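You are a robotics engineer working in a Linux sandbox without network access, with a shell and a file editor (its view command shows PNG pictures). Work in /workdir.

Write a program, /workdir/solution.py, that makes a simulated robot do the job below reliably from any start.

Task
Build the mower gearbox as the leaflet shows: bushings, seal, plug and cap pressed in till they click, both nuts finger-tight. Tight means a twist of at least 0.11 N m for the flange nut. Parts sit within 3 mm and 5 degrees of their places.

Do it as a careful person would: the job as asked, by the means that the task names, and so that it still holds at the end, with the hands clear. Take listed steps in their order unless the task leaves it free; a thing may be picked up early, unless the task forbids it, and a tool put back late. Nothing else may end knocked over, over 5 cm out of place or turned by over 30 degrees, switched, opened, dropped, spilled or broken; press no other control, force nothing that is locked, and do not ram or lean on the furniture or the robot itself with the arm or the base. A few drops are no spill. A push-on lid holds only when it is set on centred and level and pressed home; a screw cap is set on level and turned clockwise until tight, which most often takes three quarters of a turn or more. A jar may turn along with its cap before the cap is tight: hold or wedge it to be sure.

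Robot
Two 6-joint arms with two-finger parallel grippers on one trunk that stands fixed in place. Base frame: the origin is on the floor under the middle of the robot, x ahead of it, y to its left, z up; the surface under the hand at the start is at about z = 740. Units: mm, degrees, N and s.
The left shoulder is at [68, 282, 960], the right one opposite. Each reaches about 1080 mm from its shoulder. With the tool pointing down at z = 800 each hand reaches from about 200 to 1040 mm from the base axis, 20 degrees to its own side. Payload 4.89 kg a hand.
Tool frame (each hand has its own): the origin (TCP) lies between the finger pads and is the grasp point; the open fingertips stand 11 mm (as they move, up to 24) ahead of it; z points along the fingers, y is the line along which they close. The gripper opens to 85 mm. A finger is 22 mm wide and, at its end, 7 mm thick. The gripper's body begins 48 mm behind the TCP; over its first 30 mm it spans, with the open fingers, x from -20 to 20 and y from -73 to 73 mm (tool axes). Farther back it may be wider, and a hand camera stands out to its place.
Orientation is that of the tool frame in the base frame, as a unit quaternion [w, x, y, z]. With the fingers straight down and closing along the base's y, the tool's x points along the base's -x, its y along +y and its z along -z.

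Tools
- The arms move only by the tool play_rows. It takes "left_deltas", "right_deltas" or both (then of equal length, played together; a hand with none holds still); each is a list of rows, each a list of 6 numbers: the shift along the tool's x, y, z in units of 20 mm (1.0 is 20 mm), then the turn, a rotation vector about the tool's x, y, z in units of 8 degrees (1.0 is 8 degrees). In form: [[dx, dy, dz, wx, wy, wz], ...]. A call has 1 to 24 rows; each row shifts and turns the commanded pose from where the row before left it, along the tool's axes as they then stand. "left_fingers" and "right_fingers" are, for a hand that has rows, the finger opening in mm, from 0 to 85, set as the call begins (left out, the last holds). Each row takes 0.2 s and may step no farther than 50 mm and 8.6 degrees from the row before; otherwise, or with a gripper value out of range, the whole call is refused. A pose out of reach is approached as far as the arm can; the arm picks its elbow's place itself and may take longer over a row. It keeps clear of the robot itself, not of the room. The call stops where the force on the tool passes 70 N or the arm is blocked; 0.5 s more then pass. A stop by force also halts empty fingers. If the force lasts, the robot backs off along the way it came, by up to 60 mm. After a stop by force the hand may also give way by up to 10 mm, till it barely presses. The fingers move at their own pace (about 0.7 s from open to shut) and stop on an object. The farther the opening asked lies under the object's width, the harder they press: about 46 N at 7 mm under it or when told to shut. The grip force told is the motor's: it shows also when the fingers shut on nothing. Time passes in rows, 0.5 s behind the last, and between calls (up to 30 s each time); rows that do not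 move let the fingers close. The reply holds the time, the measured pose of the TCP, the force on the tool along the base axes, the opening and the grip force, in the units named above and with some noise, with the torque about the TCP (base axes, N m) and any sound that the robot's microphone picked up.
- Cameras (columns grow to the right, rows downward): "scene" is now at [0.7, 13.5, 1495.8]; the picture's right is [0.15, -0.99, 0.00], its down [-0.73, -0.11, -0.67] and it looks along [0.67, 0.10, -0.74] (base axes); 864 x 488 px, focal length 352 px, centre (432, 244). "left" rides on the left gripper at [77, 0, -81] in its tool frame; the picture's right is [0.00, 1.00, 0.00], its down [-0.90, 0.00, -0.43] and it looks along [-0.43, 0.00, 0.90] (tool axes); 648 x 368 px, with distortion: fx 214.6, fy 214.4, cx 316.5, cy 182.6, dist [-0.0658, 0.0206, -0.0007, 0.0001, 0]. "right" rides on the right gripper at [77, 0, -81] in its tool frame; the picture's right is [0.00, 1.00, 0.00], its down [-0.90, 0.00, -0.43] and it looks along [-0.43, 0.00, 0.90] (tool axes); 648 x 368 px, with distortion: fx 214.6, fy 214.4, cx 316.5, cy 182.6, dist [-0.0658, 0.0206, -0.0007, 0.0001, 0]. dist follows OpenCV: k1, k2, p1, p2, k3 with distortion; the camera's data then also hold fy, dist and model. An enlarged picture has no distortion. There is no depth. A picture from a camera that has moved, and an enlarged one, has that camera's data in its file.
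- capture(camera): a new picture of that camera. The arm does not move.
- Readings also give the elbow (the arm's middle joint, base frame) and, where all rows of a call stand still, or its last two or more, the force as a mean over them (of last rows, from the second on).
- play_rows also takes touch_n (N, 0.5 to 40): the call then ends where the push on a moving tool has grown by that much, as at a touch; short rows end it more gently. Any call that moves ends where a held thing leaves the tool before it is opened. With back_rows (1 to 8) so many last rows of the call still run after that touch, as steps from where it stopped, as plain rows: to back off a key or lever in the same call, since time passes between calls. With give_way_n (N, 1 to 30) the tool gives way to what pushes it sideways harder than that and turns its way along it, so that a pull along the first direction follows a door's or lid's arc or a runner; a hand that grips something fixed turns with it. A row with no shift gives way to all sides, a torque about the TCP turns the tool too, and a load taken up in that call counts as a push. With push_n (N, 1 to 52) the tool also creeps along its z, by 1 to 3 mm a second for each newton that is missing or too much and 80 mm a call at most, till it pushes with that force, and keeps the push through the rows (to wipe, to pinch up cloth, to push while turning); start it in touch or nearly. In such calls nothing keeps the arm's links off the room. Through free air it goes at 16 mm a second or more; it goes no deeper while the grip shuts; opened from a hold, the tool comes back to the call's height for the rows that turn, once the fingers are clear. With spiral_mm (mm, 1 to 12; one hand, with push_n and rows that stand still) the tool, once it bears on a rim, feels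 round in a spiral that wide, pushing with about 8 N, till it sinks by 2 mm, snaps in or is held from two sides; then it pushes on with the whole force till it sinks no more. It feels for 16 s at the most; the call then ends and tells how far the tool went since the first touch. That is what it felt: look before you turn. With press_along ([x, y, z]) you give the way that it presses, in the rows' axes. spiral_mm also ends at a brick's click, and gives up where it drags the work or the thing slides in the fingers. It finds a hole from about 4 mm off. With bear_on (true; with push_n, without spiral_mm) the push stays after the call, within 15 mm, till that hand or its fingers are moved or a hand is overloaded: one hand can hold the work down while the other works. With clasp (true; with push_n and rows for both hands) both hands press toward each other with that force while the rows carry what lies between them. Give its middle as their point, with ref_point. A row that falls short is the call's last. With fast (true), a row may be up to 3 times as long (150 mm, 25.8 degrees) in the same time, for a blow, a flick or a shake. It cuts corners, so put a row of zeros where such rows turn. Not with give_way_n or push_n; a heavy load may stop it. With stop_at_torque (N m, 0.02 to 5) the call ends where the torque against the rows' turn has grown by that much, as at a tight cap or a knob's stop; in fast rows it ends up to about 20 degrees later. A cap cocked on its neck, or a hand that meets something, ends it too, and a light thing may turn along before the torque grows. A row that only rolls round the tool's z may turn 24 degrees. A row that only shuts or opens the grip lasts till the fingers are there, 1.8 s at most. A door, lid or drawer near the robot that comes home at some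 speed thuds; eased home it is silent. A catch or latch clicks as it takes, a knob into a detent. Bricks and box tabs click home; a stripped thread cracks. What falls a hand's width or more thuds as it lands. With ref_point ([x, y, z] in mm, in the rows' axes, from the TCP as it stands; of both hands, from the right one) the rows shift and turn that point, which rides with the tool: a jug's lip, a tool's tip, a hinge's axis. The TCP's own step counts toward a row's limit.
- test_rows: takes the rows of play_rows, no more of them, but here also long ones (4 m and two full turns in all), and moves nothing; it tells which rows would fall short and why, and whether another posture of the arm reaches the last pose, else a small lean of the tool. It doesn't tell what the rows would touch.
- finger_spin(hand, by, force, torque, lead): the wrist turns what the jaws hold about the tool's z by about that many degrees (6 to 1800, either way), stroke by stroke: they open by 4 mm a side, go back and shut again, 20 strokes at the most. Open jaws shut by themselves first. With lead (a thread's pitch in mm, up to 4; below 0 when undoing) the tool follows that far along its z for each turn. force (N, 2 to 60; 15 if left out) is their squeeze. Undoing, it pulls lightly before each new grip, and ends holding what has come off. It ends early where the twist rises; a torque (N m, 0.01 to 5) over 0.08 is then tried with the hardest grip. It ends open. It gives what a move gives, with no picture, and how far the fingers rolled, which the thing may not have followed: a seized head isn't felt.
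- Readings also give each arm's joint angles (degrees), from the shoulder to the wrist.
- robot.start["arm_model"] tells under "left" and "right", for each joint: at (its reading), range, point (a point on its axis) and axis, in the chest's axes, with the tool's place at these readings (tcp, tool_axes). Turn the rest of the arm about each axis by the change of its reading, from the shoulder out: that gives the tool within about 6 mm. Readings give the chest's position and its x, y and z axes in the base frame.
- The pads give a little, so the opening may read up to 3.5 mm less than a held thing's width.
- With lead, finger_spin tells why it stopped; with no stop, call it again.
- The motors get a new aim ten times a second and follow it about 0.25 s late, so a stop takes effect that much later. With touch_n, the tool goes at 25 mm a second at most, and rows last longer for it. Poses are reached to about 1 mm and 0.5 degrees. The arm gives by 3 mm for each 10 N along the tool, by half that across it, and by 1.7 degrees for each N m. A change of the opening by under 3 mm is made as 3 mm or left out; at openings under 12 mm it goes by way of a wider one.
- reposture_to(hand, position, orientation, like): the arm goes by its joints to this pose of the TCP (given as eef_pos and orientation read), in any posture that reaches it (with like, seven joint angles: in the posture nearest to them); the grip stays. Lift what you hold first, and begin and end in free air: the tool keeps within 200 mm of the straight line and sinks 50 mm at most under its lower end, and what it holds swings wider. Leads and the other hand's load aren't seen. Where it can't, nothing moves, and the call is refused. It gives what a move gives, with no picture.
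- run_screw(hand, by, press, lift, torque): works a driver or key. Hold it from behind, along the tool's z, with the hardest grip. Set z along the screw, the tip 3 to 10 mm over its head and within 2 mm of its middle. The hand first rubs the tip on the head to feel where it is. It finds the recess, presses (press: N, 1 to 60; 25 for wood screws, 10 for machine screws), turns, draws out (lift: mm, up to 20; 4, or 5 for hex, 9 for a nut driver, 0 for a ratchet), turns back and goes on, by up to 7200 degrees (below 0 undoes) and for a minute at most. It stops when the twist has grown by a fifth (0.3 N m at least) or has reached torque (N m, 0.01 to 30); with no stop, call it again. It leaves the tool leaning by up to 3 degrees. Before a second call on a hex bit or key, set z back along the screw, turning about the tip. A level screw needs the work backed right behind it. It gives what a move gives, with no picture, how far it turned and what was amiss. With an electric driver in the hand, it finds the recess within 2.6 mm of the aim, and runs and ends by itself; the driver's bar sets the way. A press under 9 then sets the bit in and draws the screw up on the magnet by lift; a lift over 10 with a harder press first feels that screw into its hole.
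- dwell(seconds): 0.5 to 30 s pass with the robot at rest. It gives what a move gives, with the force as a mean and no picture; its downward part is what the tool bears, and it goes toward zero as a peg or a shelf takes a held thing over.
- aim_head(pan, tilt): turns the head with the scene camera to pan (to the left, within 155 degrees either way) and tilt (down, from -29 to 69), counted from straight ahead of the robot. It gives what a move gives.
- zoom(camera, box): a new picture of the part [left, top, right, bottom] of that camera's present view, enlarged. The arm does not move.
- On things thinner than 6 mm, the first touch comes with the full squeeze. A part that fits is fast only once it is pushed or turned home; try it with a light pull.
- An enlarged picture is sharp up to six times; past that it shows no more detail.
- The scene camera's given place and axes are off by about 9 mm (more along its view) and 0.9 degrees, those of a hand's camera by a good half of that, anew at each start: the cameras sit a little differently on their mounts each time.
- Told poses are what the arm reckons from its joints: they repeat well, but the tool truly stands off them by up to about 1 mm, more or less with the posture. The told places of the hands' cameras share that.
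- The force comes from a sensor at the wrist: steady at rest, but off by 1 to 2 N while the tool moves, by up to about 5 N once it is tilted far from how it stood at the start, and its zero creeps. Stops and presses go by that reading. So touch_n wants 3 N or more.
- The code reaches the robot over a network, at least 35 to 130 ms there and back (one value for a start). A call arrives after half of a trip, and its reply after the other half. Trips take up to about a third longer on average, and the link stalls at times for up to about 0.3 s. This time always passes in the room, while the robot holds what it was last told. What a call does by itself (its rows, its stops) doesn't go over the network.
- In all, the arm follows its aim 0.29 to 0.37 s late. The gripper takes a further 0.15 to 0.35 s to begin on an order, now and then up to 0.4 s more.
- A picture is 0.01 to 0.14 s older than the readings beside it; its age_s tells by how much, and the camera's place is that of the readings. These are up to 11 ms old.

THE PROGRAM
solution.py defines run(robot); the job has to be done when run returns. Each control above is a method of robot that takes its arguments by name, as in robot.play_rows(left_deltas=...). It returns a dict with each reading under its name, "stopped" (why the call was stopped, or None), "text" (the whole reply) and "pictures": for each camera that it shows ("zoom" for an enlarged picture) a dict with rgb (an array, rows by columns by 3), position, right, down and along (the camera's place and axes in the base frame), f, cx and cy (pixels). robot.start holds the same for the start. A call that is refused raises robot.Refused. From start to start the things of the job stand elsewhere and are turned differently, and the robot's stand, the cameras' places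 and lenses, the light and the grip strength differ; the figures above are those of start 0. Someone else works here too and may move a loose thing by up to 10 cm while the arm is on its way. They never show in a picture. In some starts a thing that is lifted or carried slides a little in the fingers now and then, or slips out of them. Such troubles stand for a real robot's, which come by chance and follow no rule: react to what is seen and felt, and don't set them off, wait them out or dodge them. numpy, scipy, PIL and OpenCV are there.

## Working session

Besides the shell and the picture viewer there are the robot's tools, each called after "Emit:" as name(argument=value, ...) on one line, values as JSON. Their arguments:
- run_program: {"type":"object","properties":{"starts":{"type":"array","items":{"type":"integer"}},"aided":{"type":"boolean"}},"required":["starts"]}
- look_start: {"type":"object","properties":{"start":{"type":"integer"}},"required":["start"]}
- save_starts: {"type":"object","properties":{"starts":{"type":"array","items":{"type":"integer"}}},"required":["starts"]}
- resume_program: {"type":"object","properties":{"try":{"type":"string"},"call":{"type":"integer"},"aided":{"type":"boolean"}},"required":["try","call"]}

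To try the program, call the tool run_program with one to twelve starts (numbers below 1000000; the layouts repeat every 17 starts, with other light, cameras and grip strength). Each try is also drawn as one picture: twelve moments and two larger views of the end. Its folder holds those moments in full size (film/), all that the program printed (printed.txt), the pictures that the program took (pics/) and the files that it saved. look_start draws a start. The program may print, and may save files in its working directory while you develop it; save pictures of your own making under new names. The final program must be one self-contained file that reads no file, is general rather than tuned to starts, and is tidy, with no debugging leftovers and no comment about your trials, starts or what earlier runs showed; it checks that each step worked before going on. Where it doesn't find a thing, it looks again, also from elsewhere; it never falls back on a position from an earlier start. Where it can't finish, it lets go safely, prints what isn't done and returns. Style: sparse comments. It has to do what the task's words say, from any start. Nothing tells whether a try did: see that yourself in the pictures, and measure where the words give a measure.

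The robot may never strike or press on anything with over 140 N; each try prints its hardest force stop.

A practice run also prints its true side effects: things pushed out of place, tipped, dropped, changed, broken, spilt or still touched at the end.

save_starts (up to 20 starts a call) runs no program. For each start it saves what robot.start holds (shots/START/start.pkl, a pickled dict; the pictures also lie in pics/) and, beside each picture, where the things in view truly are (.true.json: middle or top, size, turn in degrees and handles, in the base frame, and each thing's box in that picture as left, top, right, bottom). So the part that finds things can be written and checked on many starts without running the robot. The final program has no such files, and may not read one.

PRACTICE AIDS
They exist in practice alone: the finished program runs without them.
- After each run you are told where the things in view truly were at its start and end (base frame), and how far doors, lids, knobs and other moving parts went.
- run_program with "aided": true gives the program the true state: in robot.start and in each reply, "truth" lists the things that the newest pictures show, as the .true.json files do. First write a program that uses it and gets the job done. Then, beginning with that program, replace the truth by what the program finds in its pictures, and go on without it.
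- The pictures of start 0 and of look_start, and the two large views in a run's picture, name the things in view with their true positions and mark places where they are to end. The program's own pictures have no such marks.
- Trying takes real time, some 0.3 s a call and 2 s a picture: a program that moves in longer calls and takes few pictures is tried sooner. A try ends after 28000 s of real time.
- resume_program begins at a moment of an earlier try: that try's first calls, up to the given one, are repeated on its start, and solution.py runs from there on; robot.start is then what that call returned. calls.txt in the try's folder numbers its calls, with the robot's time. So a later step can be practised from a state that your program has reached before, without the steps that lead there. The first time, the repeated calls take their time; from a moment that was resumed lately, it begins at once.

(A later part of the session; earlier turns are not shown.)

```bash
cd /workdir/dev; cat src/30_vision.py
```

```text
# ---------------------------------------------------------------- vision

BENCH = 740.0
CAMERA_SLACK = (4, 4, 8, 0.6, 0.6, 0.6)


def edge_field(image, faint):
    """Edge direction as a doubled angle; its length nears 1 on edges that are stronger than faint."""
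    gx, gy = (cv2.Sobel(image, cv2.CV_32F, k, 1 - k, scale=1 / 8) for k in (1, 0))
    xx, yy, xy = (cv2.transform(a * b, np.ones((1, 3))) for a, b in ((gx, gx), (gy, gy), (gx, gy)))
    return cv2.divide(cv2.merge([xx - yy, 2 * xy]), cv2.merge([xx + yy + faint ** 2] * 2))


def doubled(normals):
    return np.stack([normals[..., 0] ** 2 - normals[..., 1] ** 2, 2 * normals[..., 0] * normals[..., 1]], -1)


def sample(image, uv):
    grid = np.float32(uv).reshape(-1, uv.shape[-2], 2)
    out = cv2.remap(image, grid, None, cv2.INTER_LINEAR, borderMode=cv2.BORDER_REPLICATE)
    return out.reshape(*uv.shape[:-1], -1)


def told_pose(picture):
    T = move(*picture["position"])
    T[:3, :3] = Rotation.from_matrix(np.c_[picture["right"], picture["down"], picture["along"]]).as_matrix()
    return T


class Camera:
    """What has been learnt about a camera: its pose in its told pose, and the tints of grey and of the bench."""

    def __init__(self):
        self.reset()

    def reset(self):
        self.fix, self.grey, self.wood, self.bench = np.eye(4), np.zeros(2), np.zeros(2), BENCH


class View:
    """An enlarged picture; blockers are the things that rode in front of the camera."""

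    def __init__(self, picture, camera, blockers=()):
        self.rgb, self.told, self.camera, self.blockers = picture["rgb"], told_pose(picture), camera, list(blockers)
        self.K = np.array([[picture["f"], 0, picture["cx"]], [0, picture["f"], picture["cy"]], [0, 0, 1]])
        self.image = cv2.GaussianBlur(np.log(np.float32(self.rgb) + 12), (0, 0), 0.9)
        self.field, self.heeded = edge_field(self.image, 0.02), np.ones(self.rgb.shape[:2], "u1")
        self.light = np.median(self.image[::8, ::8, 1])

    @property
    def T(self):
        return self.told @ self.camera.fix

    @property
    def eye(self):
        return self.T[:3, 3]

    def project(self, points):
        q = apply(inv(self.T), points) @ self.K.T
        return q[..., :2] / np.maximum(q[..., 2:], 1.0)

    def shows(self, uv):
        return ((uv > 3) & (uv < np.array(self.rgb.shape[1::-1]) - 4)).all(-1)

    def uncovered(self, things=()):
        """A mask of the picture without the blockers and these things."""
        mask = np.ones(self.rgb.shape[:2], "u1")
        for thing in [*self.blockers, *things]:
            for solid in thing.shape.solids():
                q = apply(inv(self.T) @ thing.T, solid) @ self.K.T
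                if q[:, 2].min() > 5:
                    cv2.fillConvexPoly(mask, cv2.convexHull(np.int32(q[:, :2] / q[:, 2:])), 0)
        return cv2.erode(mask, np.ones((5, 5)))

    def trace(self, thing, others=(), every=False):
        """The visible edge points, their pixels and their normals in the picture."""
        points, along = thing.edges(self.eye, [*self.blockers, *others], every)
        uv = self.project(points)
        t = self.project(points + 0.1 * along) - uv
        normals = np.c_[t[:, 1], -t[:, 0]] / (norm(t, axis=1)[:, None] + 1e-9)
        keep = self.shows(uv)
        return points[keep], uv[keep], normals[keep]

    def sees(self, thing, others, share):
        """Whether more than this share of the thing's edges can show."""
        return len(self.trace(thing, others)[0]) > max(share * len(thing.edges(self.eye)[0]), 12)

    def support(self, thing, others=()):
        """From 0 where the picture has nothing to do with the thing to 1 where it shows all its edges."""
        _, uv, normals = self.trace(thing, others)
        if len(uv) < 12:
            return 0.0
        heeded = sample(self.heeded, uv)
        return float((sample(self.field, uv) * doubled(normals) * heeded).sum() / max(heeded.sum(), 0.7 * len(uv)))

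    def without(self, things, wholly):
        """The same view, heedless of the edges of these things; some of them are left out wholly."""
        view = copy(self)
        view.heeded = self.uncovered(wholly)
        for thing in (thing for thing in things if thing not in wholly):
            for point, uv, normal in zip(*self.trace(thing, things, True)):
                scale = self.K[0, 0] / norm(point - self.eye)
                ends = np.int32(uv + 0.5 + np.outer((2, -2), normal[::-1] * (scale, -scale)))
                cv2.line(view.heeded, *ends.tolist(), 0, int(2.5 * scale + 2))
        return view

    def seek(self, uv, normals, span):
        """Distance along each normal to the likeliest edge, and that edge's strength."""
        t = np.arange(-span - 1, span + 1.01, 0.5)
        spots, beside = uv[:, None] + t[:, None] * normals[:, None], normals[:, None, ::-1] * (1, -1)
        profile = sum(sample(self.image, spots + k * beside) for k in (-1.5, 0, 1.5)) / 3
        slope, t = norm(profile[:, 2:] - profile[:, :-2], axis=2), t[2:-2]
        a, b, c = slope[:, :-2], slope[:, 1:-1], slope[:, 2:]
        merit = ((b >= a) & (b >= c)) * np.minimum(b, 0.06) * np.exp(-(t / span) ** 2)
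        k = np.arange(len(uv)), merit.argmax(1)
        shift = t[k[1]] + 0.25 * (a[k] - c[k]) / np.minimum(a[k] - 2 * b[k] + c[k], -1e-6)
        return shift, b[k] * (merit[k] > 0)

    def tint(self, points):
        """Redness, yellowness and lightness at these points, counted from the castings' grey."""
        r, g, b = np.moveaxis(sample(self.image, self.project(points)), -1, 0)
        return np.stack([r - g - self.camera.grey[0], g - b - self.camera.grey[1], g - self.light], -1)


def fit(thing, views, slack, spans=(1.0, 0.6, 0.4, 0.3), others=(), frame=np.eye(4), with_camera=False):
    """Moves the thing onto its edges and returns its support.

    slack: how far it may be off (mm and degrees) in the frame, which is given in its own axes;
    spans: the search distances in mm. With with_camera the camera's correction is fitted too.
    """
    start, fix = thing.T @ frame, views[0].camera.fix
    weight = 1 / np.r_[slack, CAMERA_SLACK if with_camera else []]
    for span in spans:
        rows, shifts, trust, scales = [], [], [], []
        for view in views:
            points, uv, normals = view.trace(thing, others)
            if len(uv) < 8:
                continue
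            T = view.T
            q = apply(inv(T), points)
            scale = view.K[0, 0] / q[:, 2]
            reach = max(span * np.median(scale), 2.0)
            shift, strength = view.seek(uv, normals, reach)
            pull = np.c_[normals, -(normals * q[:, :2]).sum(1) / q[:, 2]] * scale[:, None] @ T[:3, :3].T
            rows.append(np.hstack([
                sign * np.c_[pull @ F[:3, :3], np.radians(np.cross(points - F[:3, 3], pull)) @ F[:3, :3]]
                for sign, F in [(1, thing.T @ frame), (-1, T)][:1 + with_camera]]))
            shifts.append(shift)
            trust.append(np.minimum(strength / 0.04, 1) ** 2 * (strength > 0.008))
            scales.append(np.full(len(uv), max(reach / 4, 0.5)))
        if not rows:
            return 0.0
        A, b, trust, scales = np.vstack(rows), *map(np.concatenate, (shifts, trust, scales))
        drift = np.r_[gap(start, thing.T @ frame), gap(np.eye(4), fix) if with_camera else []]
        step = np.zeros(len(weight))
        for ease in (3, 1.5, 1, 1):
            w = 0.3 * trust / (1 + ((b - A @ step) / (ease * scales)) ** 2)
            step = np.linalg.solve(A.T * w @ A + np.diag(weight ** 2), A.T * w @ b - weight ** 2 * drift)
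        thing.T = thing.T @ frame @ screw(step[:6]) @ inv(frame)
        if with_camera:
            fix[:] = fix @ screw(step[6:])
    return float(np.mean([view.support(thing, others) for view in views]))


def fit_best(thing, view, groups, slack, spans, others=(), frame=np.eye(4)):
    """Fits the thing from the likeliest pose of each group and keeps the best fit; returns its support."""
    tries = [max((Thing(thing.shape, T) for T in poses), key=lambda t: view.support(t, others)) for poses in groups]
    supports = [fit(t, [view], slack, spans, others, frame) for t in tries]
    thing.T = tries[int(np.argmax(supports))].T
    return max(supports)


def phases(thing):
    """Groups of poses that turn a toothed or six-sided thing about its axis."""
    period = thing.shape.period % 360
    angles = np.arange(-period / 2, period / 2, 40 / thing.shape.radius) if period else [0]
    return [[thing.T @ turn(z=a) for a in part] for part in np.array_split(angles, 4 if period else 1)]


class TopView:
    """The edges of some views, laid on level planes of a patch of the bench; res is in mm a pixel."""

    def __init__(self, views, low, high, res, bench):
        self.low, self.res, self.bench = np.array(low, float), res, bench
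        self.size = tuple(int(n) for n in np.subtract(high, low) / res)
        self.sheets, self.spectra = [self.flatten(view) for view in views], {}
        self.grid = tuple(cv2.getOptimalDFTSize(n + int(40 / res)) for n in self.size[::-1])

    def flatten(self, view):
        h, w = view.rgb.shape[:2]
        eye, T = view.eye, view.T
        rays = np.array([[0, 0, 1], [w, 0, 1], [0, h, 1], [w, h, 1]]) @ (T[:3, :3] @ inv(view.K)).T
        spread = eye[:2] + rays[:, :2] * (eye[2] - self.bench) / np.maximum(-rays[:, 2:], 0.3)
        low = np.maximum(spread.min(0), self.low - 80)
        size = np.maximum((np.minimum(spread.max(0), self.low + np.array(self.size) * self.res + 80) - low) / self.res, 8)
        size = int(size[0]), int(size[1])
        H = view.K @ inv(T)[:3] @ np.array([[self.res, 0, low[0]], [0, self.res, low[1]], [0, 0, self.bench], [0, 0, 1]])
        shrink = self.res * view.K[0, 0] / (eye[2] - self.bench)
        image = cv2.GaussianBlur(view.image, (0, 0), 0.5 * shrink) if shrink > 1.3 else view.image
        image = cv2.warpPerspective(image, H, size, flags=cv2.INTER_LINEAR | cv2.WARP_INVERSE_MAP,
                                    borderMode=cv2.BORDER_REPLICATE)
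        valid, heeded = (cv2.warpPerspective(mask, H, size, flags=cv2.INTER_NEAREST | cv2.WARP_INVERSE_MAP)
                         for mask in (view.uncovered(), view.heeded))
        valid = np.float32(cv2.erode(valid, np.ones((5, 5))))
        field = edge_field(image, 0.035)
        field -= cv2.blur(field, (13, 13)) * 0.7
        return np.dstack([field * (valid * heeded)[..., None], valid]), low, eye

    def spectrum(self, z):
        """The spectrum of the edges at this height over the bench."""
        if z not in self.spectra:
            total = 0
            for sheet, low, eye in self.sheets:
                k = (eye[2] - self.bench) / (eye[2] - self.bench - z)
                M = np.c_[k * np.eye(2), (eye[:2] + k * (self.low - eye[:2]) - low) / self.res]
                total = total + cv2.warpAffine(sheet, M, self.size, flags=cv2.INTER_LINEAR | cv2.WARP_INVERSE_MAP)
            field = np.zeros((*self.grid, 2), "f4")
            field[:self.size[1], :self.size[0]] = total[..., :2] / np.maximum(total[..., 2:], 1)
            self.spectra[z] = cv2.dft(field)
        return self.spectra[z]

    def heat(self, points, along):
        """How well these edges, given about a point of the bench, match at each place."""
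        flat = norm(along[:, :2], axis=1) > 0.7
        points, along = points[flat], along[flat, :2] / norm(along[flat, :2], axis=1)[:, None]
        total, left = np.zeros((*self.grid, 2), "f4"), np.ones(len(points), bool)
        while left.any():
            layer = left & (points[:, 2] > points[left, 2].max() - 3 * self.res)
            left &= ~layer
            if layer.sum() < 0.08 * len(points):
                continue
            xy, votes = points[layer, :2] / self.res, -doubled(along[layer])
            kernel, cell, part = np.zeros_like(total), np.int32(np.floor(xy)), xy % 1
            for i, j in np.ndindex(2, 2):
                share = np.abs(1 - i - part[:, 0]) * np.abs(1 - j - part[:, 1])
                np.add.at(kernel, (cell[:, 1] + j, cell[:, 0] + i), votes * share[:, None])
            spectrum = self.spectrum(round(points[layer, 2].mean() / self.res) * self.res)
            total += cv2.mulSpectrums(spectrum, cv2.dft(kernel), 0, conjB=True)
        return cv2.idft(total, flags=cv2.DFT_SCALE)[:self.size[1], :self.size[0], 0] / max(len(points), 1)

    def find(self, shape, stances, count=1, eye=(0, 0, 2000)):
        """The best matches as (score, thing); a stance is a pose about a point of the bench."""
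        self.spectra.clear()
        best, which = np.full(self.size[::-1], -1, "f4"), np.zeros(self.size[::-1], int)
        for k, stance in enumerate(stances):
            heat = self.heat(*Thing(shape, stance).edges(np.array(eye, float)))
            which[heat > best] = k
            best = np.maximum(best, heat)
        found = []
        for _ in range(count):
            j, i = np.unravel_index(best.argmax(), best.shape)
            spot = move(*(self.low + self.res * np.array([i, j])), self.bench)
            found.append((float(best[j, i]), Thing(shape, spot @ stances[which[j, i]])))
            cv2.circle(best, (int(i), int(j)), int(min(shape.radius + 4, 40) / self.res), -1, -1)
        return found


STANDING = (2, 2, 0.2, 0.005, 0.005, 3)
LYING = (2, 2, 0.3, 0.005, 0.005, 8)
LEANING = (3, 3, 4, 8, 8, 8)
ROUGH = (3, 3, 6, 0.3, 0.3, 3)


def spot(thing, view, reach, others=(), slack=STANDING, swing=180):
    """Finds a thing that stands up to reach mm and swing degrees off where it was thought to be."""
    shape, place = thing.shape, thing.place
    res, half = np.clip(shape.radius / 50, 0.3, 1.4), shape.radius + reach
    swing = min(swing, shape.period / 2, 15 if shape is CLUSTER else 180)
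    step = np.degrees(2.2 * res / shape.radius)
    stances = [move(*-place) @ thing.T @ turn(z=a) for a in np.arange(-swing, swing + 0.01, step)]
    top = TopView([view], place[:2] - half, place[:2] + half, res, place[2])
    thing.T = top.find(shape, stances, 1, view.eye - place)[0][1].T
    spans = res * np.array([2.5, 2, 1.2, 0.8, 0.6])
    fit(thing, [view], slack, spans[:3], others)
    return fit_best(thing, view, phases(thing), slack, spans, others)


def stances(shape, z=0.0, tilt=0, res=1.0):
    """Poses about a point of the bench that differ by a little more than the pixels tell apart."""
    if tilt % 180:
        period, count = 180 if shape in REVERSIBLE else 360, max(24, int(3 * shape.size / res))
    else:
        period = {INPUT: 30, CLUSTER: 360 / 26}.get(shape, shape.period)
        count = 90 if period == 360 else 4 if period else 1
    T = resting(shape, tilt) if tilt else np.eye(4)
    return [move(z=z) @ turn(z=a) @ T for a in np.linspace(0, period, count, endpoint=False)]


def fit_level(thing, views, slack, spans, others=()):
    """Fits a thing however it lies; the slack is along and about the base's axes."""
    return fit(thing, views, slack, spans, others, inv(thing.T) @ move(*thing.middle))


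def make_out_lie(shape, views, place, heights, tilts=None):
    """How a part stands, lies or leans near a place, as (support, thing)."""
    res, half = np.clip(shape.size / 25, 0.5, 1.2), shape.size + 18
    spans, found = res * np.array([5, 4, 3, 2, 1.2, 0.8]), []
    for view, z in product(views, heights):
        top = TopView([view], place[:2] - half, place[:2] + half, res, view.camera.bench + z)
        for tilt in tilts or (0, *RESTS[shape]):
            for group in np.array_split(stances(shape, 0, tilt, res), 6 if tilt % 180 else 1):
                thing = top.find(shape, group, 1, view.eye - (*place[:2], top.bench))[0][1]
                slack = LEANING if tilts else LYING
                fit_level(thing, [view], LYING, spans[2:4])
                found.append((fit_level(thing, views, slack, spans[1:]) - 0.05 * bool(z) - 0.05 * bool(tilts), thing))
    for _, thing in sorted(found, key=lambda hit: -hit[0])[:4]:
        free = Thing(shape, thing.T)
        found.append((fit_level(free, views, LEANING, spans) - 0.08, free))
    return max(found, key=lambda hit: hit[0])


def fit_ends(thing, view, slack=STANDING):
    """Decides which way round a bare casting or the rack stands."""
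    return fit_best(thing, view, [[thing.T], [thing.T @ turn(z=180)]], slack, (2, 1.5, 1, 0.8))


def spot_casting(thing, view, reach, others):
    """Finds a level casting; it is fitted from several poses, since many of its edges run side by side."""
    before, slack = thing.T, (2, 2, 0.4, 0.005, 0.005, 3)
    spot(thing, view, reach, others, slack, 8)
    shifts = [(0, 0, 0), (4, 0, 0), (-4, 0, 0), *product([0], (-3.5, 3.5), (-2.5, 0, 2.5))]
    groups = [[before]] + [[thing.T @ move(x, y) @ turn(z=a)] for x, y, a in shifts]
    return fit_best(thing, view, groups, slack, (2.5, 2, 1.5, 1, 0.7), others)


def spot_leaning(thing, view, others):
    """Finds a casting that may rest on something, as (support, pose)."""
    found, rests = [], [*product((-20, -10, 0, 10, 20), (-14, -7, 0, 7, 14), [0]), *product([0], [0], range(10, 60, 10))]
    for end, (x, y, z) in product((0, 180), rests):
        T = thing.T @ turn(z=end) @ move(z=24) @ turn(x, y) @ move(z=-24)
        seen = Thing(thing.shape, above(T, thing.place[2] + z - apply(T, thing.shape.skin)[:, 2].min()))
        found.append((spot(seen, view, 22, others, LEANING, 8), seen.T))
    return max(found, key=lambda hit: hit[0])


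def range_find(shape, T, view):
    """Finds a casting in the view of an uncorrected camera, as (support, pose)."""
    tries = [Thing(shape, above(T, z)) for z in range(-24, 25, 8)]
    return max(((spot(t, view, 25, slack=ROUGH, swing=5), t.T) for t in tries), key=lambda hit: hit[0])


def calibrate(thing, views):
    """Corrects the camera's place on its hand from views of the case or cover; returns the support."""
    fix, marks = views[0].camera.fix, [(x, y, 28) for x in (-60, 60) for y in (-30, 30)]
    ways = [(T, [range_find(thing.shape, T, view) for view in views]) for T in (thing.T, thing.T @ turn(z=180))]
    start, hits = max(ways, key=lambda way: sum(support for support, _ in way[1]))
    seen = [view.project(apply(T, marks)) for view, (_, T) in zip(views, hits)]

    def misfit(x):
        fix[:], thing.T = screw(x[:6]), start @ move(*x[6:9]) @ turn(z=x[9])
        pixels = [view.project(apply(thing.T, marks)) for view in views]
        return np.r_[np.ravel(np.subtract(pixels, seen)), x[:6] / CAMERA_SLACK]

    misfit(least_squares(misfit, np.zeros(10), loss="soft_l1").x)
    support = fit(thing, views, (3, 3, 3, 0.005, 0.005, 2), (1.5, 1.2, 1, 0.8, 0.6), with_camera=True)
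    face = apply(thing.T, [(x, y, 12 if thing.shape is CASE else 33) for x in range(-50, 51, 10) for y in (-17, 17)])
    camera = views[0].camera
    camera.grey = camera.grey + np.median(np.vstack([view.tint(face) for view in views]), axis=0)[:2]
    camera.bench = thing.place[2]
    return support


def off_colour(thing, views):
    """How much the thing's top differs from the colour of its kind; under 1 is usual, and a fallen part may glare."""
    _, r, z, tint = KIT[thing.shape]
    points = apply(thing.T, ring(r, z - 2 * thing.fallen)[:, :3])
    seen = [np.median(view.tint(points), axis=0) for view in views]
    glare = [np.mean(sample(view.rgb, view.project(points)).max(1) > 250) * thing.fallen for view in views]
    return np.mean(norm(np.subtract(seen, tint) / (0.2, 0.25, 0.7), axis=1) / np.add(1, glare))


def bare(views, points, things=()):
    """Which points of the bench show bare wood in at least one view, and which are seen past the things."""
    wood, seen = np.zeros(points.shape[:-1], bool), np.zeros(points.shape[:-1], bool)
    for view in views:
        uv = view.project(points)
        inside = view.shows(uv) & (sample(view.uncovered(things), uv)[..., 0] > 0)
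        tint, (a, b) = view.tint(points), view.camera.wood
        along, across = tint @ (a, b, 0) / (a * a + b * b), tint @ (b, -a, 0) / np.hypot(a, b)
        wood |= inside & (along > 0.55) & (along < 1.9) & (np.abs(across) < 0.065) & (np.abs(tint[..., 2]) < 0.85)
        seen |= inside
    return wood, seen
```

```bash
cd /workdir/dev; cat src/40_hand.py src/50_bench.py
```

```text
# ---------------------------------------------------------------- arms

STILL = [0.0] * 6
STIFFNESS = 2.5
SPAN = 880.0
WRIST = 60.0
BACK = np.vstack([corners(b) for b in gripper_boxes(85)[:3]])


class Rig:
    """The robot and its latest readings."""

    def __init__(self, robot):
        self.robot, self.reply, self.clicked = robot, robot.start, False
        self.hands = [Hand(self, "left", 1), Hand(self, "right", -1)]

    def call(self, control, **arguments):
        try:
            reply = getattr(self.robot, control)(**arguments)
        except self.robot.Refused as refusal:
            self.reply = self.robot.dwell(seconds=0.5)
            raise Trouble(f"{control} was refused: {refusal}")
        self.clicked |= any(row.startswith("heard") and ("snap" in row or "click" in row) for row in reply["text"].splitlines())
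        if "left_eef_pos" in reply:
            self.reply = reply
            for hand in self.hands:
                if hand.load:
                    hand.load.T = hand.pose @ hand.hold
        return reply

    def play(self, rows, fingers=None, **options):
        """Plays the rows of one or both hands; tells why they were stopped, if they were."""
        count = max(map(len, rows.values()))
        for first in range(0, count, 24):
            arguments = dict(options)
            for hand, own in rows.items():
                arguments[f"{hand.name}_deltas"] = (own + [STILL] * (count - len(own)))[first:first + 24]
                if fingers is not None:
                    arguments[f"{hand.name}_fingers"] = float(np.clip(fingers, 0, 85))
            stopped = self.call("play_rows", **arguments)["stopped"]
            if stopped:
                return stopped
        return None

    def go(self, paths, fingers=None):
        """Moves hands through free air; a path is a list of poses, each perhaps with its mm a row."""
        stopped = self.play({hand: hand.rows([*path, None]) for hand, path in paths.items()}, fingers)
        astray = [hand.name for hand in paths if hand.settle() > 12]
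        if stopped or astray:
            raise Trouble(f"a move ended early: {stopped or astray}")


class Hand:
    def __init__(self, rig, name, side):
        self.rig, self.name, self.side = rig, name, side
        start = rig.robot.start
        self.lens = start["pictures"][name]
        self.mount = inv(self.pose) @ told_pose(self.lens)
        self.shoulder = np.add(start["chest position"], start["arm_model"][name]["point"][0])
        self.aim, self.camera = self.pose, Camera()
        self.load, self.hold, self.grasp, self.width, self.misses = None, None, None, 0.0, 0
        self.seeming, self.clarity = None, 0.0

    def read(self, key):
        return self.rig.reply[f"{self.name}_{key}"]

    @property
    def pose(self):
        T = move(*self.read("eef_pos"))
        T[:3, :3] = Rotation.from_quat(np.roll(self.read("orientation"), -1)).as_matrix()
        return T

    @property
    def opening(self):
        return self.read("gripper_width")

    def plane(self, T):
        """The direction in which the arm stretches out to reach this pose, and its wrist's place."""
        wrist = apply(T, [0, 0, -242]) - self.shoulder
        return bearing(wrist) + self.side * np.degrees(np.arcsin(127 / max(norm(wrist[:2]), 128))), wrist

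    def roll(self, T):
        return wrap(heading(T @ DOWN) - self.plane(T)[0])

    def joints(self, T):
        """The wrist's three joints at this pose, from the shoulder; there are none near where they line up."""
        angle, wrist = self.plane(T)
        across = turn(z=angle)[:3, 1]
        link = np.cross(T[:3, 2], across)
        joint = wrist - 100 * link / norm(link)
        return np.array([wrist, joint, joint - across * (joint @ across)] * bool(norm(link) > 0.45)).reshape(-1, 3)

    def stretch(self, T):
        """The distance that upper arm and forearm, 817 mm together, have to span."""
        return next((norm(joint) for joint in self.joints(T)[2:]), 1000.0)

    def room(self, T, opening, cloud):
        """How far the gripper and the wrist keep from a cloud of points at this pose, and the wrist from the bench."""
        gaps = [min(norm(cloud - joint, axis=1).min(initial=999), joint[2] - BENCH - 15) - WRIST
                for joint in self.joints(T) + self.shoulder]
        return min([clearance(T, opening, cloud), *gaps])

    def reaches(self, T, spare=0.0):
        return 250 < self.stretch(T) < 797 - spare and abs(self.roll(T)) < 163

    def spans(self, points, spare=0.0):
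        """Whether the hand can work straight down at these points of the bench."""
        return norm(points[..., :2] - self.shoulder[:2], axis=-1) < SPAN - spare

    def between(self, start, goal, step=45.0):
        """Poses that lead to the goal; the wrist turns the way that avoids its stop."""
        yaws = [self.roll(T) + self.plane(T)[0] for T in (start, goal)]
        tilts = [gap(turn(z=yaw) @ DOWN, T)[3:] for yaw, T in zip(yaws, (start, goal))]
        shift, swing = goal[:3, 3] - start[:3, 3], np.hypot(yaws[1] - yaws[0], norm(tilts[1] - tilts[0]))
        count = int(max(1, np.ceil(norm(shift) / step), np.ceil(swing / min(7.6, step))))
        for t in np.arange(1, count + 1) / count:
            T = tool(start[:3, 3] + t * shift, yaws[0] + t * (yaws[1] - yaws[0]))
            T = T @ turn(*(tilts[0] + t * (tilts[1] - tilts[0])))
            yield move(*turn(z=self.plane(T)[0])[:3, 0] * -np.clip(self.stretch(T) - 802, 0, 60)) @ T

    def rows(self, path):
        """Rows from the present aim along a path; None in it is a pause."""
        rows = []
        for leg in path:
            if leg is None:
                rows.append(STILL)
                continue
            for T in self.between(self.aim, *(leg if isinstance(leg, tuple) else [leg])):
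                for left in range(int(norm(T[:3, 3] - self.aim[:3, 3]) / 49) + 1, 0, -1):
                    row = gap(self.aim, T) / left
                    rows.append((row / [20, 20, 20, 8, 8, 8]).tolist())
                    self.aim = self.aim @ screw(row)
        return rows

    def settle(self):
        """Brings the reckoned aim nearer to the measured pose and tells how far they were apart."""
        off = gap(self.aim, self.pose)
        self.aim = self.aim @ screw(off * np.repeat([1 if norm(off[:3]) > 1 else 0.35, 1 if norm(off[3:]) > 0.5 else 0.35], 3))
        return norm(off[:3]) + norm(off[3:])

    def go(self, *path, fingers=None):
        self.rig.go({self: path}, fingers)

    def blockers(self):
        fingers = Thing(Shape("fingers", [], boxes=gripper_boxes(self.opening + 1.2)[3:]), self.pose)
        return [fingers, self.load] if self.load else [fingers]

    def lowest(self, T, droop=0.0):
        """The height of the lowest point of the hand and its load; its back and wrist count as lower by droop."""
        points = [corners(b) for opening in (20, 85) for b in gripper_boxes(opening)]
        if self.load:
            points.append(apply(self.hold, self.load.shape.skin))
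        back = min([apply(T, BACK)[:, 2].min(), *self.joints(T)[:, 2] + self.shoulder[2] - WRIST])
        return min(apply(T, np.vstack(points))[:, 2].min(), back - droop)

    def grip(self, opening):
        if self.rig.play({self: [STILL] * 2}, opening):
            self.rig.play({self: [STILL] * 2})
        self.settle()

    def lower(self, goal, force, beyond=6.0, step=3.0):
        """Goes down to beyond the goal unless pushed back that hard; returns the height left over the goal."""
        stopped = self.rig.play({self: self.rows([(above(goal, -beyond), step), None, None])}, touch_n=force)
        left = self.pose[2, 3] - goal[2, 3]
        if stopped:
            self.aim = above(goal, left)
        note("lower", left, gap(goal, self.pose))
        return left

    def press(self, force, count=12, **options):
        """Pushes straight down with this force."""
        if lean(self.aim @ DOWN) > 2:
            options["press_along"] = (-self.aim[2, :3]).tolist()
        self.rig.play({self: [STILL] * count}, push_n=force, **options)
        self.aim = above(self.pose, 0 if "spiral_mm" in options else -self.read("ft_force")[2] / STIFFNESS)

    def lookouts(self, point, yaw, distance, pitch=0.0, slant=0.0):
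        """Poses whose camera sees the point from that far, slant degrees off the fingers' direction.

        Each leans a little more toward the shoulder than the one before.
        """
        ray = turn(y=-slant)[:3, 2] * distance
        T = tool((0, 0, 0), yaw, pitch) @ move(*-(self.mount @ self.camera.fix)[:3, 3] - ray)
        axis = turn(z=bearing(point - self.shoulder))[:3, 1]
        return filter(self.reaches, (move(*point) @ turn(*-tilt * axis) @ T for tilt in range(0, 50, 4)))

    def zoom(self, box):
        picture = self.rig.call("zoom", camera=self.name, box=[float(b) for b in box])["pictures"]["zoom"]
        view = View(picture, self.camera, self.blockers())
        # The camera's told place and the tool's differ by a little; the tool's is the one that counts.
        view.told[:3, 3] = self.pose[:3, 3] - view.told[:3, :3] @ inv(self.mount)[:3, 3]
        return view

    def snap(self, points, margin=4.0):
        """An enlarged picture of these points and a margin (mm) round them."""
        q = apply(inv(self.pose @ self.mount @ self.camera.fix), np.reshape(points, (-1, 3)))
        lens, xy = self.lens, q[:, :2] / np.maximum(q[:, 2:], 20)
        r2 = np.minimum((xy ** 2).sum(1, keepdims=True), 3)
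        uv = lens["f"] * xy * (1 + lens["dist"][0] * r2 + lens["dist"][1] * r2 ** 2) + (lens["cx"], lens["cy"])
        size = np.array(lens["rgb"].shape[1::-1])
        need = np.ptp(uv, axis=0) + 2 * margin * lens["f"] / np.median(q[:, 2])
        half = size / 2 * np.clip((need / size).max(), 1 / 6, 1)
        middle = np.clip((uv.min(0) + uv.max(0)) / 2, half, size - half)
        return self.zoom([*middle - half, *middle + half])



# ---------------------------------------------------------------- the bench

LOW, HIGH = np.array([202.0, -620.0]), np.array([1190.0, 760.0])
CELL, FRONT = 4.0, 330.0
USUAL = {INPUT: 0.55, OUTPUT: 0.65, CLUSTER: 0.68, DOWEL: 0.68}
USUAL_FALLEN = {INPUT: 0.42, OUTPUT: 0.48, DOWEL: 0.5, NUT: 0.56, CLUSTER: 0.55}
VIVID = (BUSHING, CLUSTER, NUT, SEAL, CAP)
LEDGES = {RACK: (6, 18), CASE: (12, 24), COVER: (33,)}
ODD_TILTS = (15, 35, 55, 75, 105, 135, 160)


def usual(thing):
    """The support that such a thing has as a rule."""
    return USUAL_FALLEN.get(thing.shape, 0.7) if thing.fallen else USUAL.get(thing.shape, 0.85)


def showing(views, thing):
    ends = apply(thing.T, [(0, 0, 0), (0, 0, min(thing.shape.height, 56))])
    return [view for view in views if view.shows(view.project(ends)).all()]


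def make_out(top, views, shape, z=0.0):
    """The places where a large thing may stand as (support, thing), the likeliest first."""
    found = []
    for score, guess in top.find(shape, stances(shape, z), 5):
        own = [view for view in views if view.shows(view.project(guess.middle))]
        for view in sorted(own, key=lambda view: -len(view.trace(guess)[0]))[:2]:
            thing = Thing(shape, guess.T)
            spot(thing, view, 20, slack=ROUGH, swing=4)
            support = fit_ends(thing, view, ROUGH)
            thing.T = level(thing.T, guess.place[2])
            found.append((score + support, support, thing))
    return [hit[1:] for hit in sorted(found, key=lambda hit: -hit[0])]


def gone(thing, views, others):
    """Whether the views would show the thing if it were still there, and do not."""
    own = [view for view in showing(views, thing) if view.sees(thing, others, 0.5)]
    supports = [fit(Thing(thing.shape, thing.T), [view], STANDING, (2.5, 1.5, 1.2, 1), others) for view in own]
    wood, seen = bare(own, thing.place + ring(thing.shape.radius / 3, 0)[:, :3])
    return bool(own) and max(supports) < 0.55 * usual(thing) and wood.sum() > 0.6 * seen.sum()


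def overlap(a, b):
    """Whether two things would stand in each other."""
    small, large = sorted((a, b), key=lambda thing: thing.shape.radius)
    if norm(a.middle[:2] - b.middle[:2]) > large.shape.radius + large.shape.height:
        return False
    hull = cv2.convexHull(np.float32(large.skin()[:, :2]))
    return cv2.pointPolygonTest(hull, tuple(map(float, small.middle[:2])), True) > -0.6 * small.shape.radius


def alike(a, b):
    return a.shape is b.shape and norm(a.middle[:2] - b.middle[:2]) < 8 + a.shape.size / 3


def ledges(place, shape, known):
    """The heights over the bench at which a part may rest near a place."""
    heights, bench = set(), True
    for thing in known:
        if thing.shape in LEDGES:
            inside = cv2.pointPolygonTest(cv2.convexHull(np.float32(thing.skin()[:, :2])), tuple(map(float, place[:2])), True)
            if inside > -shape.size / 2:
                heights |= {round(thing.place[2] - BENCH + z) for z in LEDGES[thing.shape]}
            bench &= inside < 25
        elif thing.shape in (CLUSTER, OUTPUT) and not thing.fallen and norm(thing.place[:2] - place[:2]) < 26 + shape.size / 2:
            heights.add(round(thing.place[2] - BENCH + KIT[thing.shape][2]))
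    return [0] * bench + sorted(heights)


def paint(grid, points, margin, value, low=LOW):
    """Sets the cells that lie under the points' hull, grown by the margin."""
    hull = cv2.convexHull(np.int32((points[:, 1::-1] - low[::-1]) / CELL + 0.5))
    cv2.fillConvexPoly(grid, hull, value)
    cv2.polylines(grid, [hull], True, value, max(1, round(2 * margin / CELL)))
    return grid


class Bench:
    """What stands where, as far as the cameras have seen."""

    def __init__(self):
        self.loose, self.wrong, self.rack = [], [], None
        self.cells = np.dstack(np.meshgrid(*(np.arange(a, b, CELL) for a, b in zip(LOW, HIGH)), [BENCH], indexing="ij"))
        self.covered, self.wood, self.sure = np.zeros((3, *self.cells.shape[:2]), "u1")
        self.strangers, self.spikes, self.wall = np.zeros((3, 0, 3))
        self.clutter = None

    def learn_wood(self, views):
        cells = self.cells[self.cells[:, 0, 0] >= FRONT]
        tints = [view.tint(cells)[view.shows(view.project(cells))] for view in views]
        views[0].camera.wood = np.median(np.vstack(tints), axis=0)[:2]

    def chart(self, views, known):
        """Maps what else covers the wood, and takes it to be the taller the wider it is."""
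        wood, seen = bare(views, self.cells, known)
        self.wood[seen], self.covered[seen] = wood[seen], ~wood[seen]
        for thing in known:
            paint(self.covered, thing.skin(), 6 + thing.shape.height / 5, 0)
        taken = cv2.medianBlur(self.covered, 3) & (np.cumsum(self.wood, axis=0) > 12)
        depth = CELL * cv2.distanceTransform(taken, cv2.DIST_L2, 3)
        count = np.cumsum(taken, axis=0)
        run = CELL * (count - np.maximum.accumulate(count * (1 - taken), axis=0))
        large = cv2.dilate(np.uint8(depth > 45), np.ones((31, 31))) > 0
        height = np.minimum(12 + 2.2 * np.where(large, run, depth), 270) * (depth > CELL)
        sparse = np.indices(height.shape).sum(0) % 3 == 0
        self.strangers = np.vstack([self.cells[(height > z) & (sparse | (depth < 12))] + (0, 0, z + 10)
                                    for z in range(10, 270, 20)])

    def free_places(self, thing, known, margin):
        """Where on the bench the thing could stand, turned as it is, with this much room all round."""
        free = self.sure.copy()
        free[cv2.medianBlur(self.covered, 3) > 0] = 0
        for other in known:
            paint(free, other.skin(), 2, 0)
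        size = int((thing.shape.radius + margin) / CELL) + 1
        stamp = paint(np.zeros((2 * size + 1,) * 2, "u1"), thing.skin(), margin, 1, thing.place[:2] - size * CELL)
        return self.cells[::3, ::3][cv2.erode(free, stamp, borderValue=0)[::3, ::3] > 0]

    def foot(self, bench, place):
        """The height at which a thing stands there: a hole of the rack takes it 6 mm over the bench."""
        holes = apply(self.rack.T, [(x, y, 0) for x, y in RACK_HOLES])
        return bench + 6 * (norm(holes[:, :2] - place[:2], axis=1).min() < 6)

    def on_wood(self, thing, views):
        """The share of bare wood round a thing."""
        if overlap(thing, self.rack):
            return float(thing.place[2] > self.rack.place[2] + 3)
        wood, seen = bare(views, thing.place + ring(thing.shape.radius + 7, 0)[:, :3])
        return wood.sum() / max(seen.sum(), 1)

    def suspects(self, views, shapes, low, high, known):
        """Things of these shapes that the views of one camera may show, each with its merit."""
        camera, out = views[0].camera, []
        top = TopView(views, low, high, 1.0, camera.bench)
        for shape in shapes:
            found = top.find(shape, stances(shape), 25)
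            if shape in (INPUT, IDLER, OUTPUT, DOWEL):
                found += [hit for hit in top.find(shape, stances(shape, 6), 25) if overlap(hit[1], self.rack)]
            for _, thing in found:
                own = showing(views, thing)
                if not own or abs(thing.place[2] - self.foot(camera.bench, thing.place)) > 1:
                    continue
                doubt = 0.3 * max(off_colour(thing, own) - 0.7, 0) + max(0.85 - self.on_wood(thing, own), 0)
                if doubt > 0.5 or any(overlap(thing, other) for other in known):
                    continue
                racked = thing.place[2] > camera.bench + 3
                fits = [Thing(shape, thing.T) for _ in own]
                support = np.mean([fit(t, [view], (1, 1, 0.7, 0.005, 0.005, 5), (1.5, 1.2, 1)) for t, view in zip(fits, own)])
                doubt += 0.1 * max(np.ptp([t.place[:2] for t in fits], axis=0).max() - 1, 0)
                doubt += {IDLER: 0.3 * (not racked), DOWEL: 0.4 * racked}.get(shape, 0)
                out.append((support / usual(thing) - doubt, thing))
        return out

    def stands(self, thing):
        """Whether a part stands upright on the bench or in the rack."""
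        return lean(thing.T) < 1 and abs(thing.place[2] - self.foot(BENCH, thing.place)) < 3.5

    def crowded(self, thing, others):
        """Whether there is anything near a part that it could lean on."""
        points = np.vstack([self.strangers] + [other.skin() for other in others])
        return norm(points[:, :2] - thing.middle[:2], axis=1).min() < 1.3 * thing.shape.size + 5

    def unexplained(self, views, known):
        return [view.without(known, [t for t in known if t in self.loose and t.shape in KIT]) for view in views]

    def learn_clutter(self, views, known):
        """Notes what shows before anything has been moved.

        What shows outside the kit's area may be thin and tall. A wall is taken to stand a little behind that area.
        """
        marks, seen = self.marks(self.unexplained(views, known))
        self.clutter = 0.8 * cv2.dilate(np.float32(np.where(seen, marks, 0.5)), np.ones((5, 5)))
        for thing in known:
            if thing.shape in (CASE, COVER):
                paint(self.clutter, thing.skin(), 16, 0)
        kit = np.vstack([thing.skin() for thing in known])
        back = kit[:, 0].max() + 150
        self.wall = np.mgrid[back:back + 50:40, LOW[1]:HIGH[1]:20, BENCH:BENCH + 420:20].reshape(3, -1).T
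        foreign = (self.clutter > 0.15) & (paint(np.zeros_like(self.sure), kit, 60, 1) == 0) & (self.cells[..., 0] > 500)
        self.spikes = np.vstack([self.cells[::3, ::3][foreign[::3, ::3]] + (0, 0, z) for z in range(10, 170, 25)])
        paint(self.sure, corners([kit.min(0), kit.max(0)]), 60, 1)[foreign | (self.cells[..., 0] < FRONT)] = 0
        self.clutter[cv2.morphologyEx(self.covered, cv2.MORPH_OPEN, np.ones((11, 11))) > 0] = 1
        self.clutter[self.cells[..., 0] > back - 20] = 1

    def cluttered(self, thing):
        """A doubt about a thing that is seen where something else showed from the start."""
        cell = np.clip((thing.middle[:2] - LOW) // CELL, 0, np.subtract(self.clutter.shape, 1))
        return max(self.clutter[tuple(np.int32(cell))] - 0.25, 0)

    def marks(self, views):
        """How thickly strong edges that are heeded lie on each cell, and which cells are seen."""
        total, seen = np.zeros((2, *self.wood.shape), "f4")
        for view in views:
            edges = norm(edge_field(view.image, 0.07), axis=2) * view.heeded
            uv = view.project(self.cells + (0, 0, 8))
            total += view.shows(uv) * sample(cv2.GaussianBlur(edges, (0, 0), 4 * view.K[0, 0] / (view.eye[2] - BENCH)), uv)[..., 0]
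            seen += view.shows(uv)
        return total / np.maximum(seen, 1), seen > 0

    def strays(self, views, shapes, known):
        """Things of these shapes that may have come down where something new shows, each with its merit."""
        views, out = self.unexplained(views, known), []
        heat = self.marks(views)[0] - self.clutter
        large = sum(paint(np.zeros_like(self.wood), thing.skin(), 3, 1) for thing in known if thing.shape in LEDGES) > 0
        for part, count, bonus in ((heat * ~large, 12, 0.2), (heat * large, 8, -0.1)):
            for _ in range(count):
                cell = np.unravel_index(part.argmax(), part.shape)
                if part[cell] < 0.12:
                    break
                cv2.circle(part, tuple(map(int, cell[::-1])), 5, 0, -1)
                place = self.cells[cell]
                own = sorted((view for view in views if view.shows(view.project(place))), key=lambda view: norm(view.eye - place))[:2]
                for shape in shapes:
                    support, thing = make_out_lie(shape, own, place, ledges(place, shape, known))
                    merit = min(support / usual(thing), 1.1) + bonus - max(0.5 - heat[cell], 0) - 0.15 * (len(own) < 2)
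                    merit = max(merit, min(heat[cell] + 0.2, 0.62))
                    out.append((merit - 0.3 * max(off_colour(thing, own) - 1, 0), thing))
                    note("stray", place[:2], heat[cell], large[cell], support, off_colour(thing, own), lean(thing.T), out[-1][0])
        return out

    def admit(self, suspects, wanted, confirm):
        """Takes the likeliest suspects that are confirmed as the wanted things."""
        wanted, tried = list(wanted), []
        suspects = [(merit - 0.3 * sum(alike(thing, other) for other in self.wrong), thing) for merit, thing in suspects]
        for merit, thing in sorted(suspects, key=lambda hit: -hit[0] + 0.4 * (hit[1].shape is DOWEL)):
            if merit < 0.55 or thing.shape not in wanted or len(tried) > 4 or any(alike(thing, t) for t in tried):
                continue
            if any(alike(thing, t) or self.stands(thing) and self.stands(t) and overlap(thing, t) for t in self.loose if t.shape in KIT):
                continue
            if confirm(thing):
                wanted.remove(thing.shape)
                self.loose.append(thing)
            else:
                tried.append(thing)
        self.wrong += tried
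```

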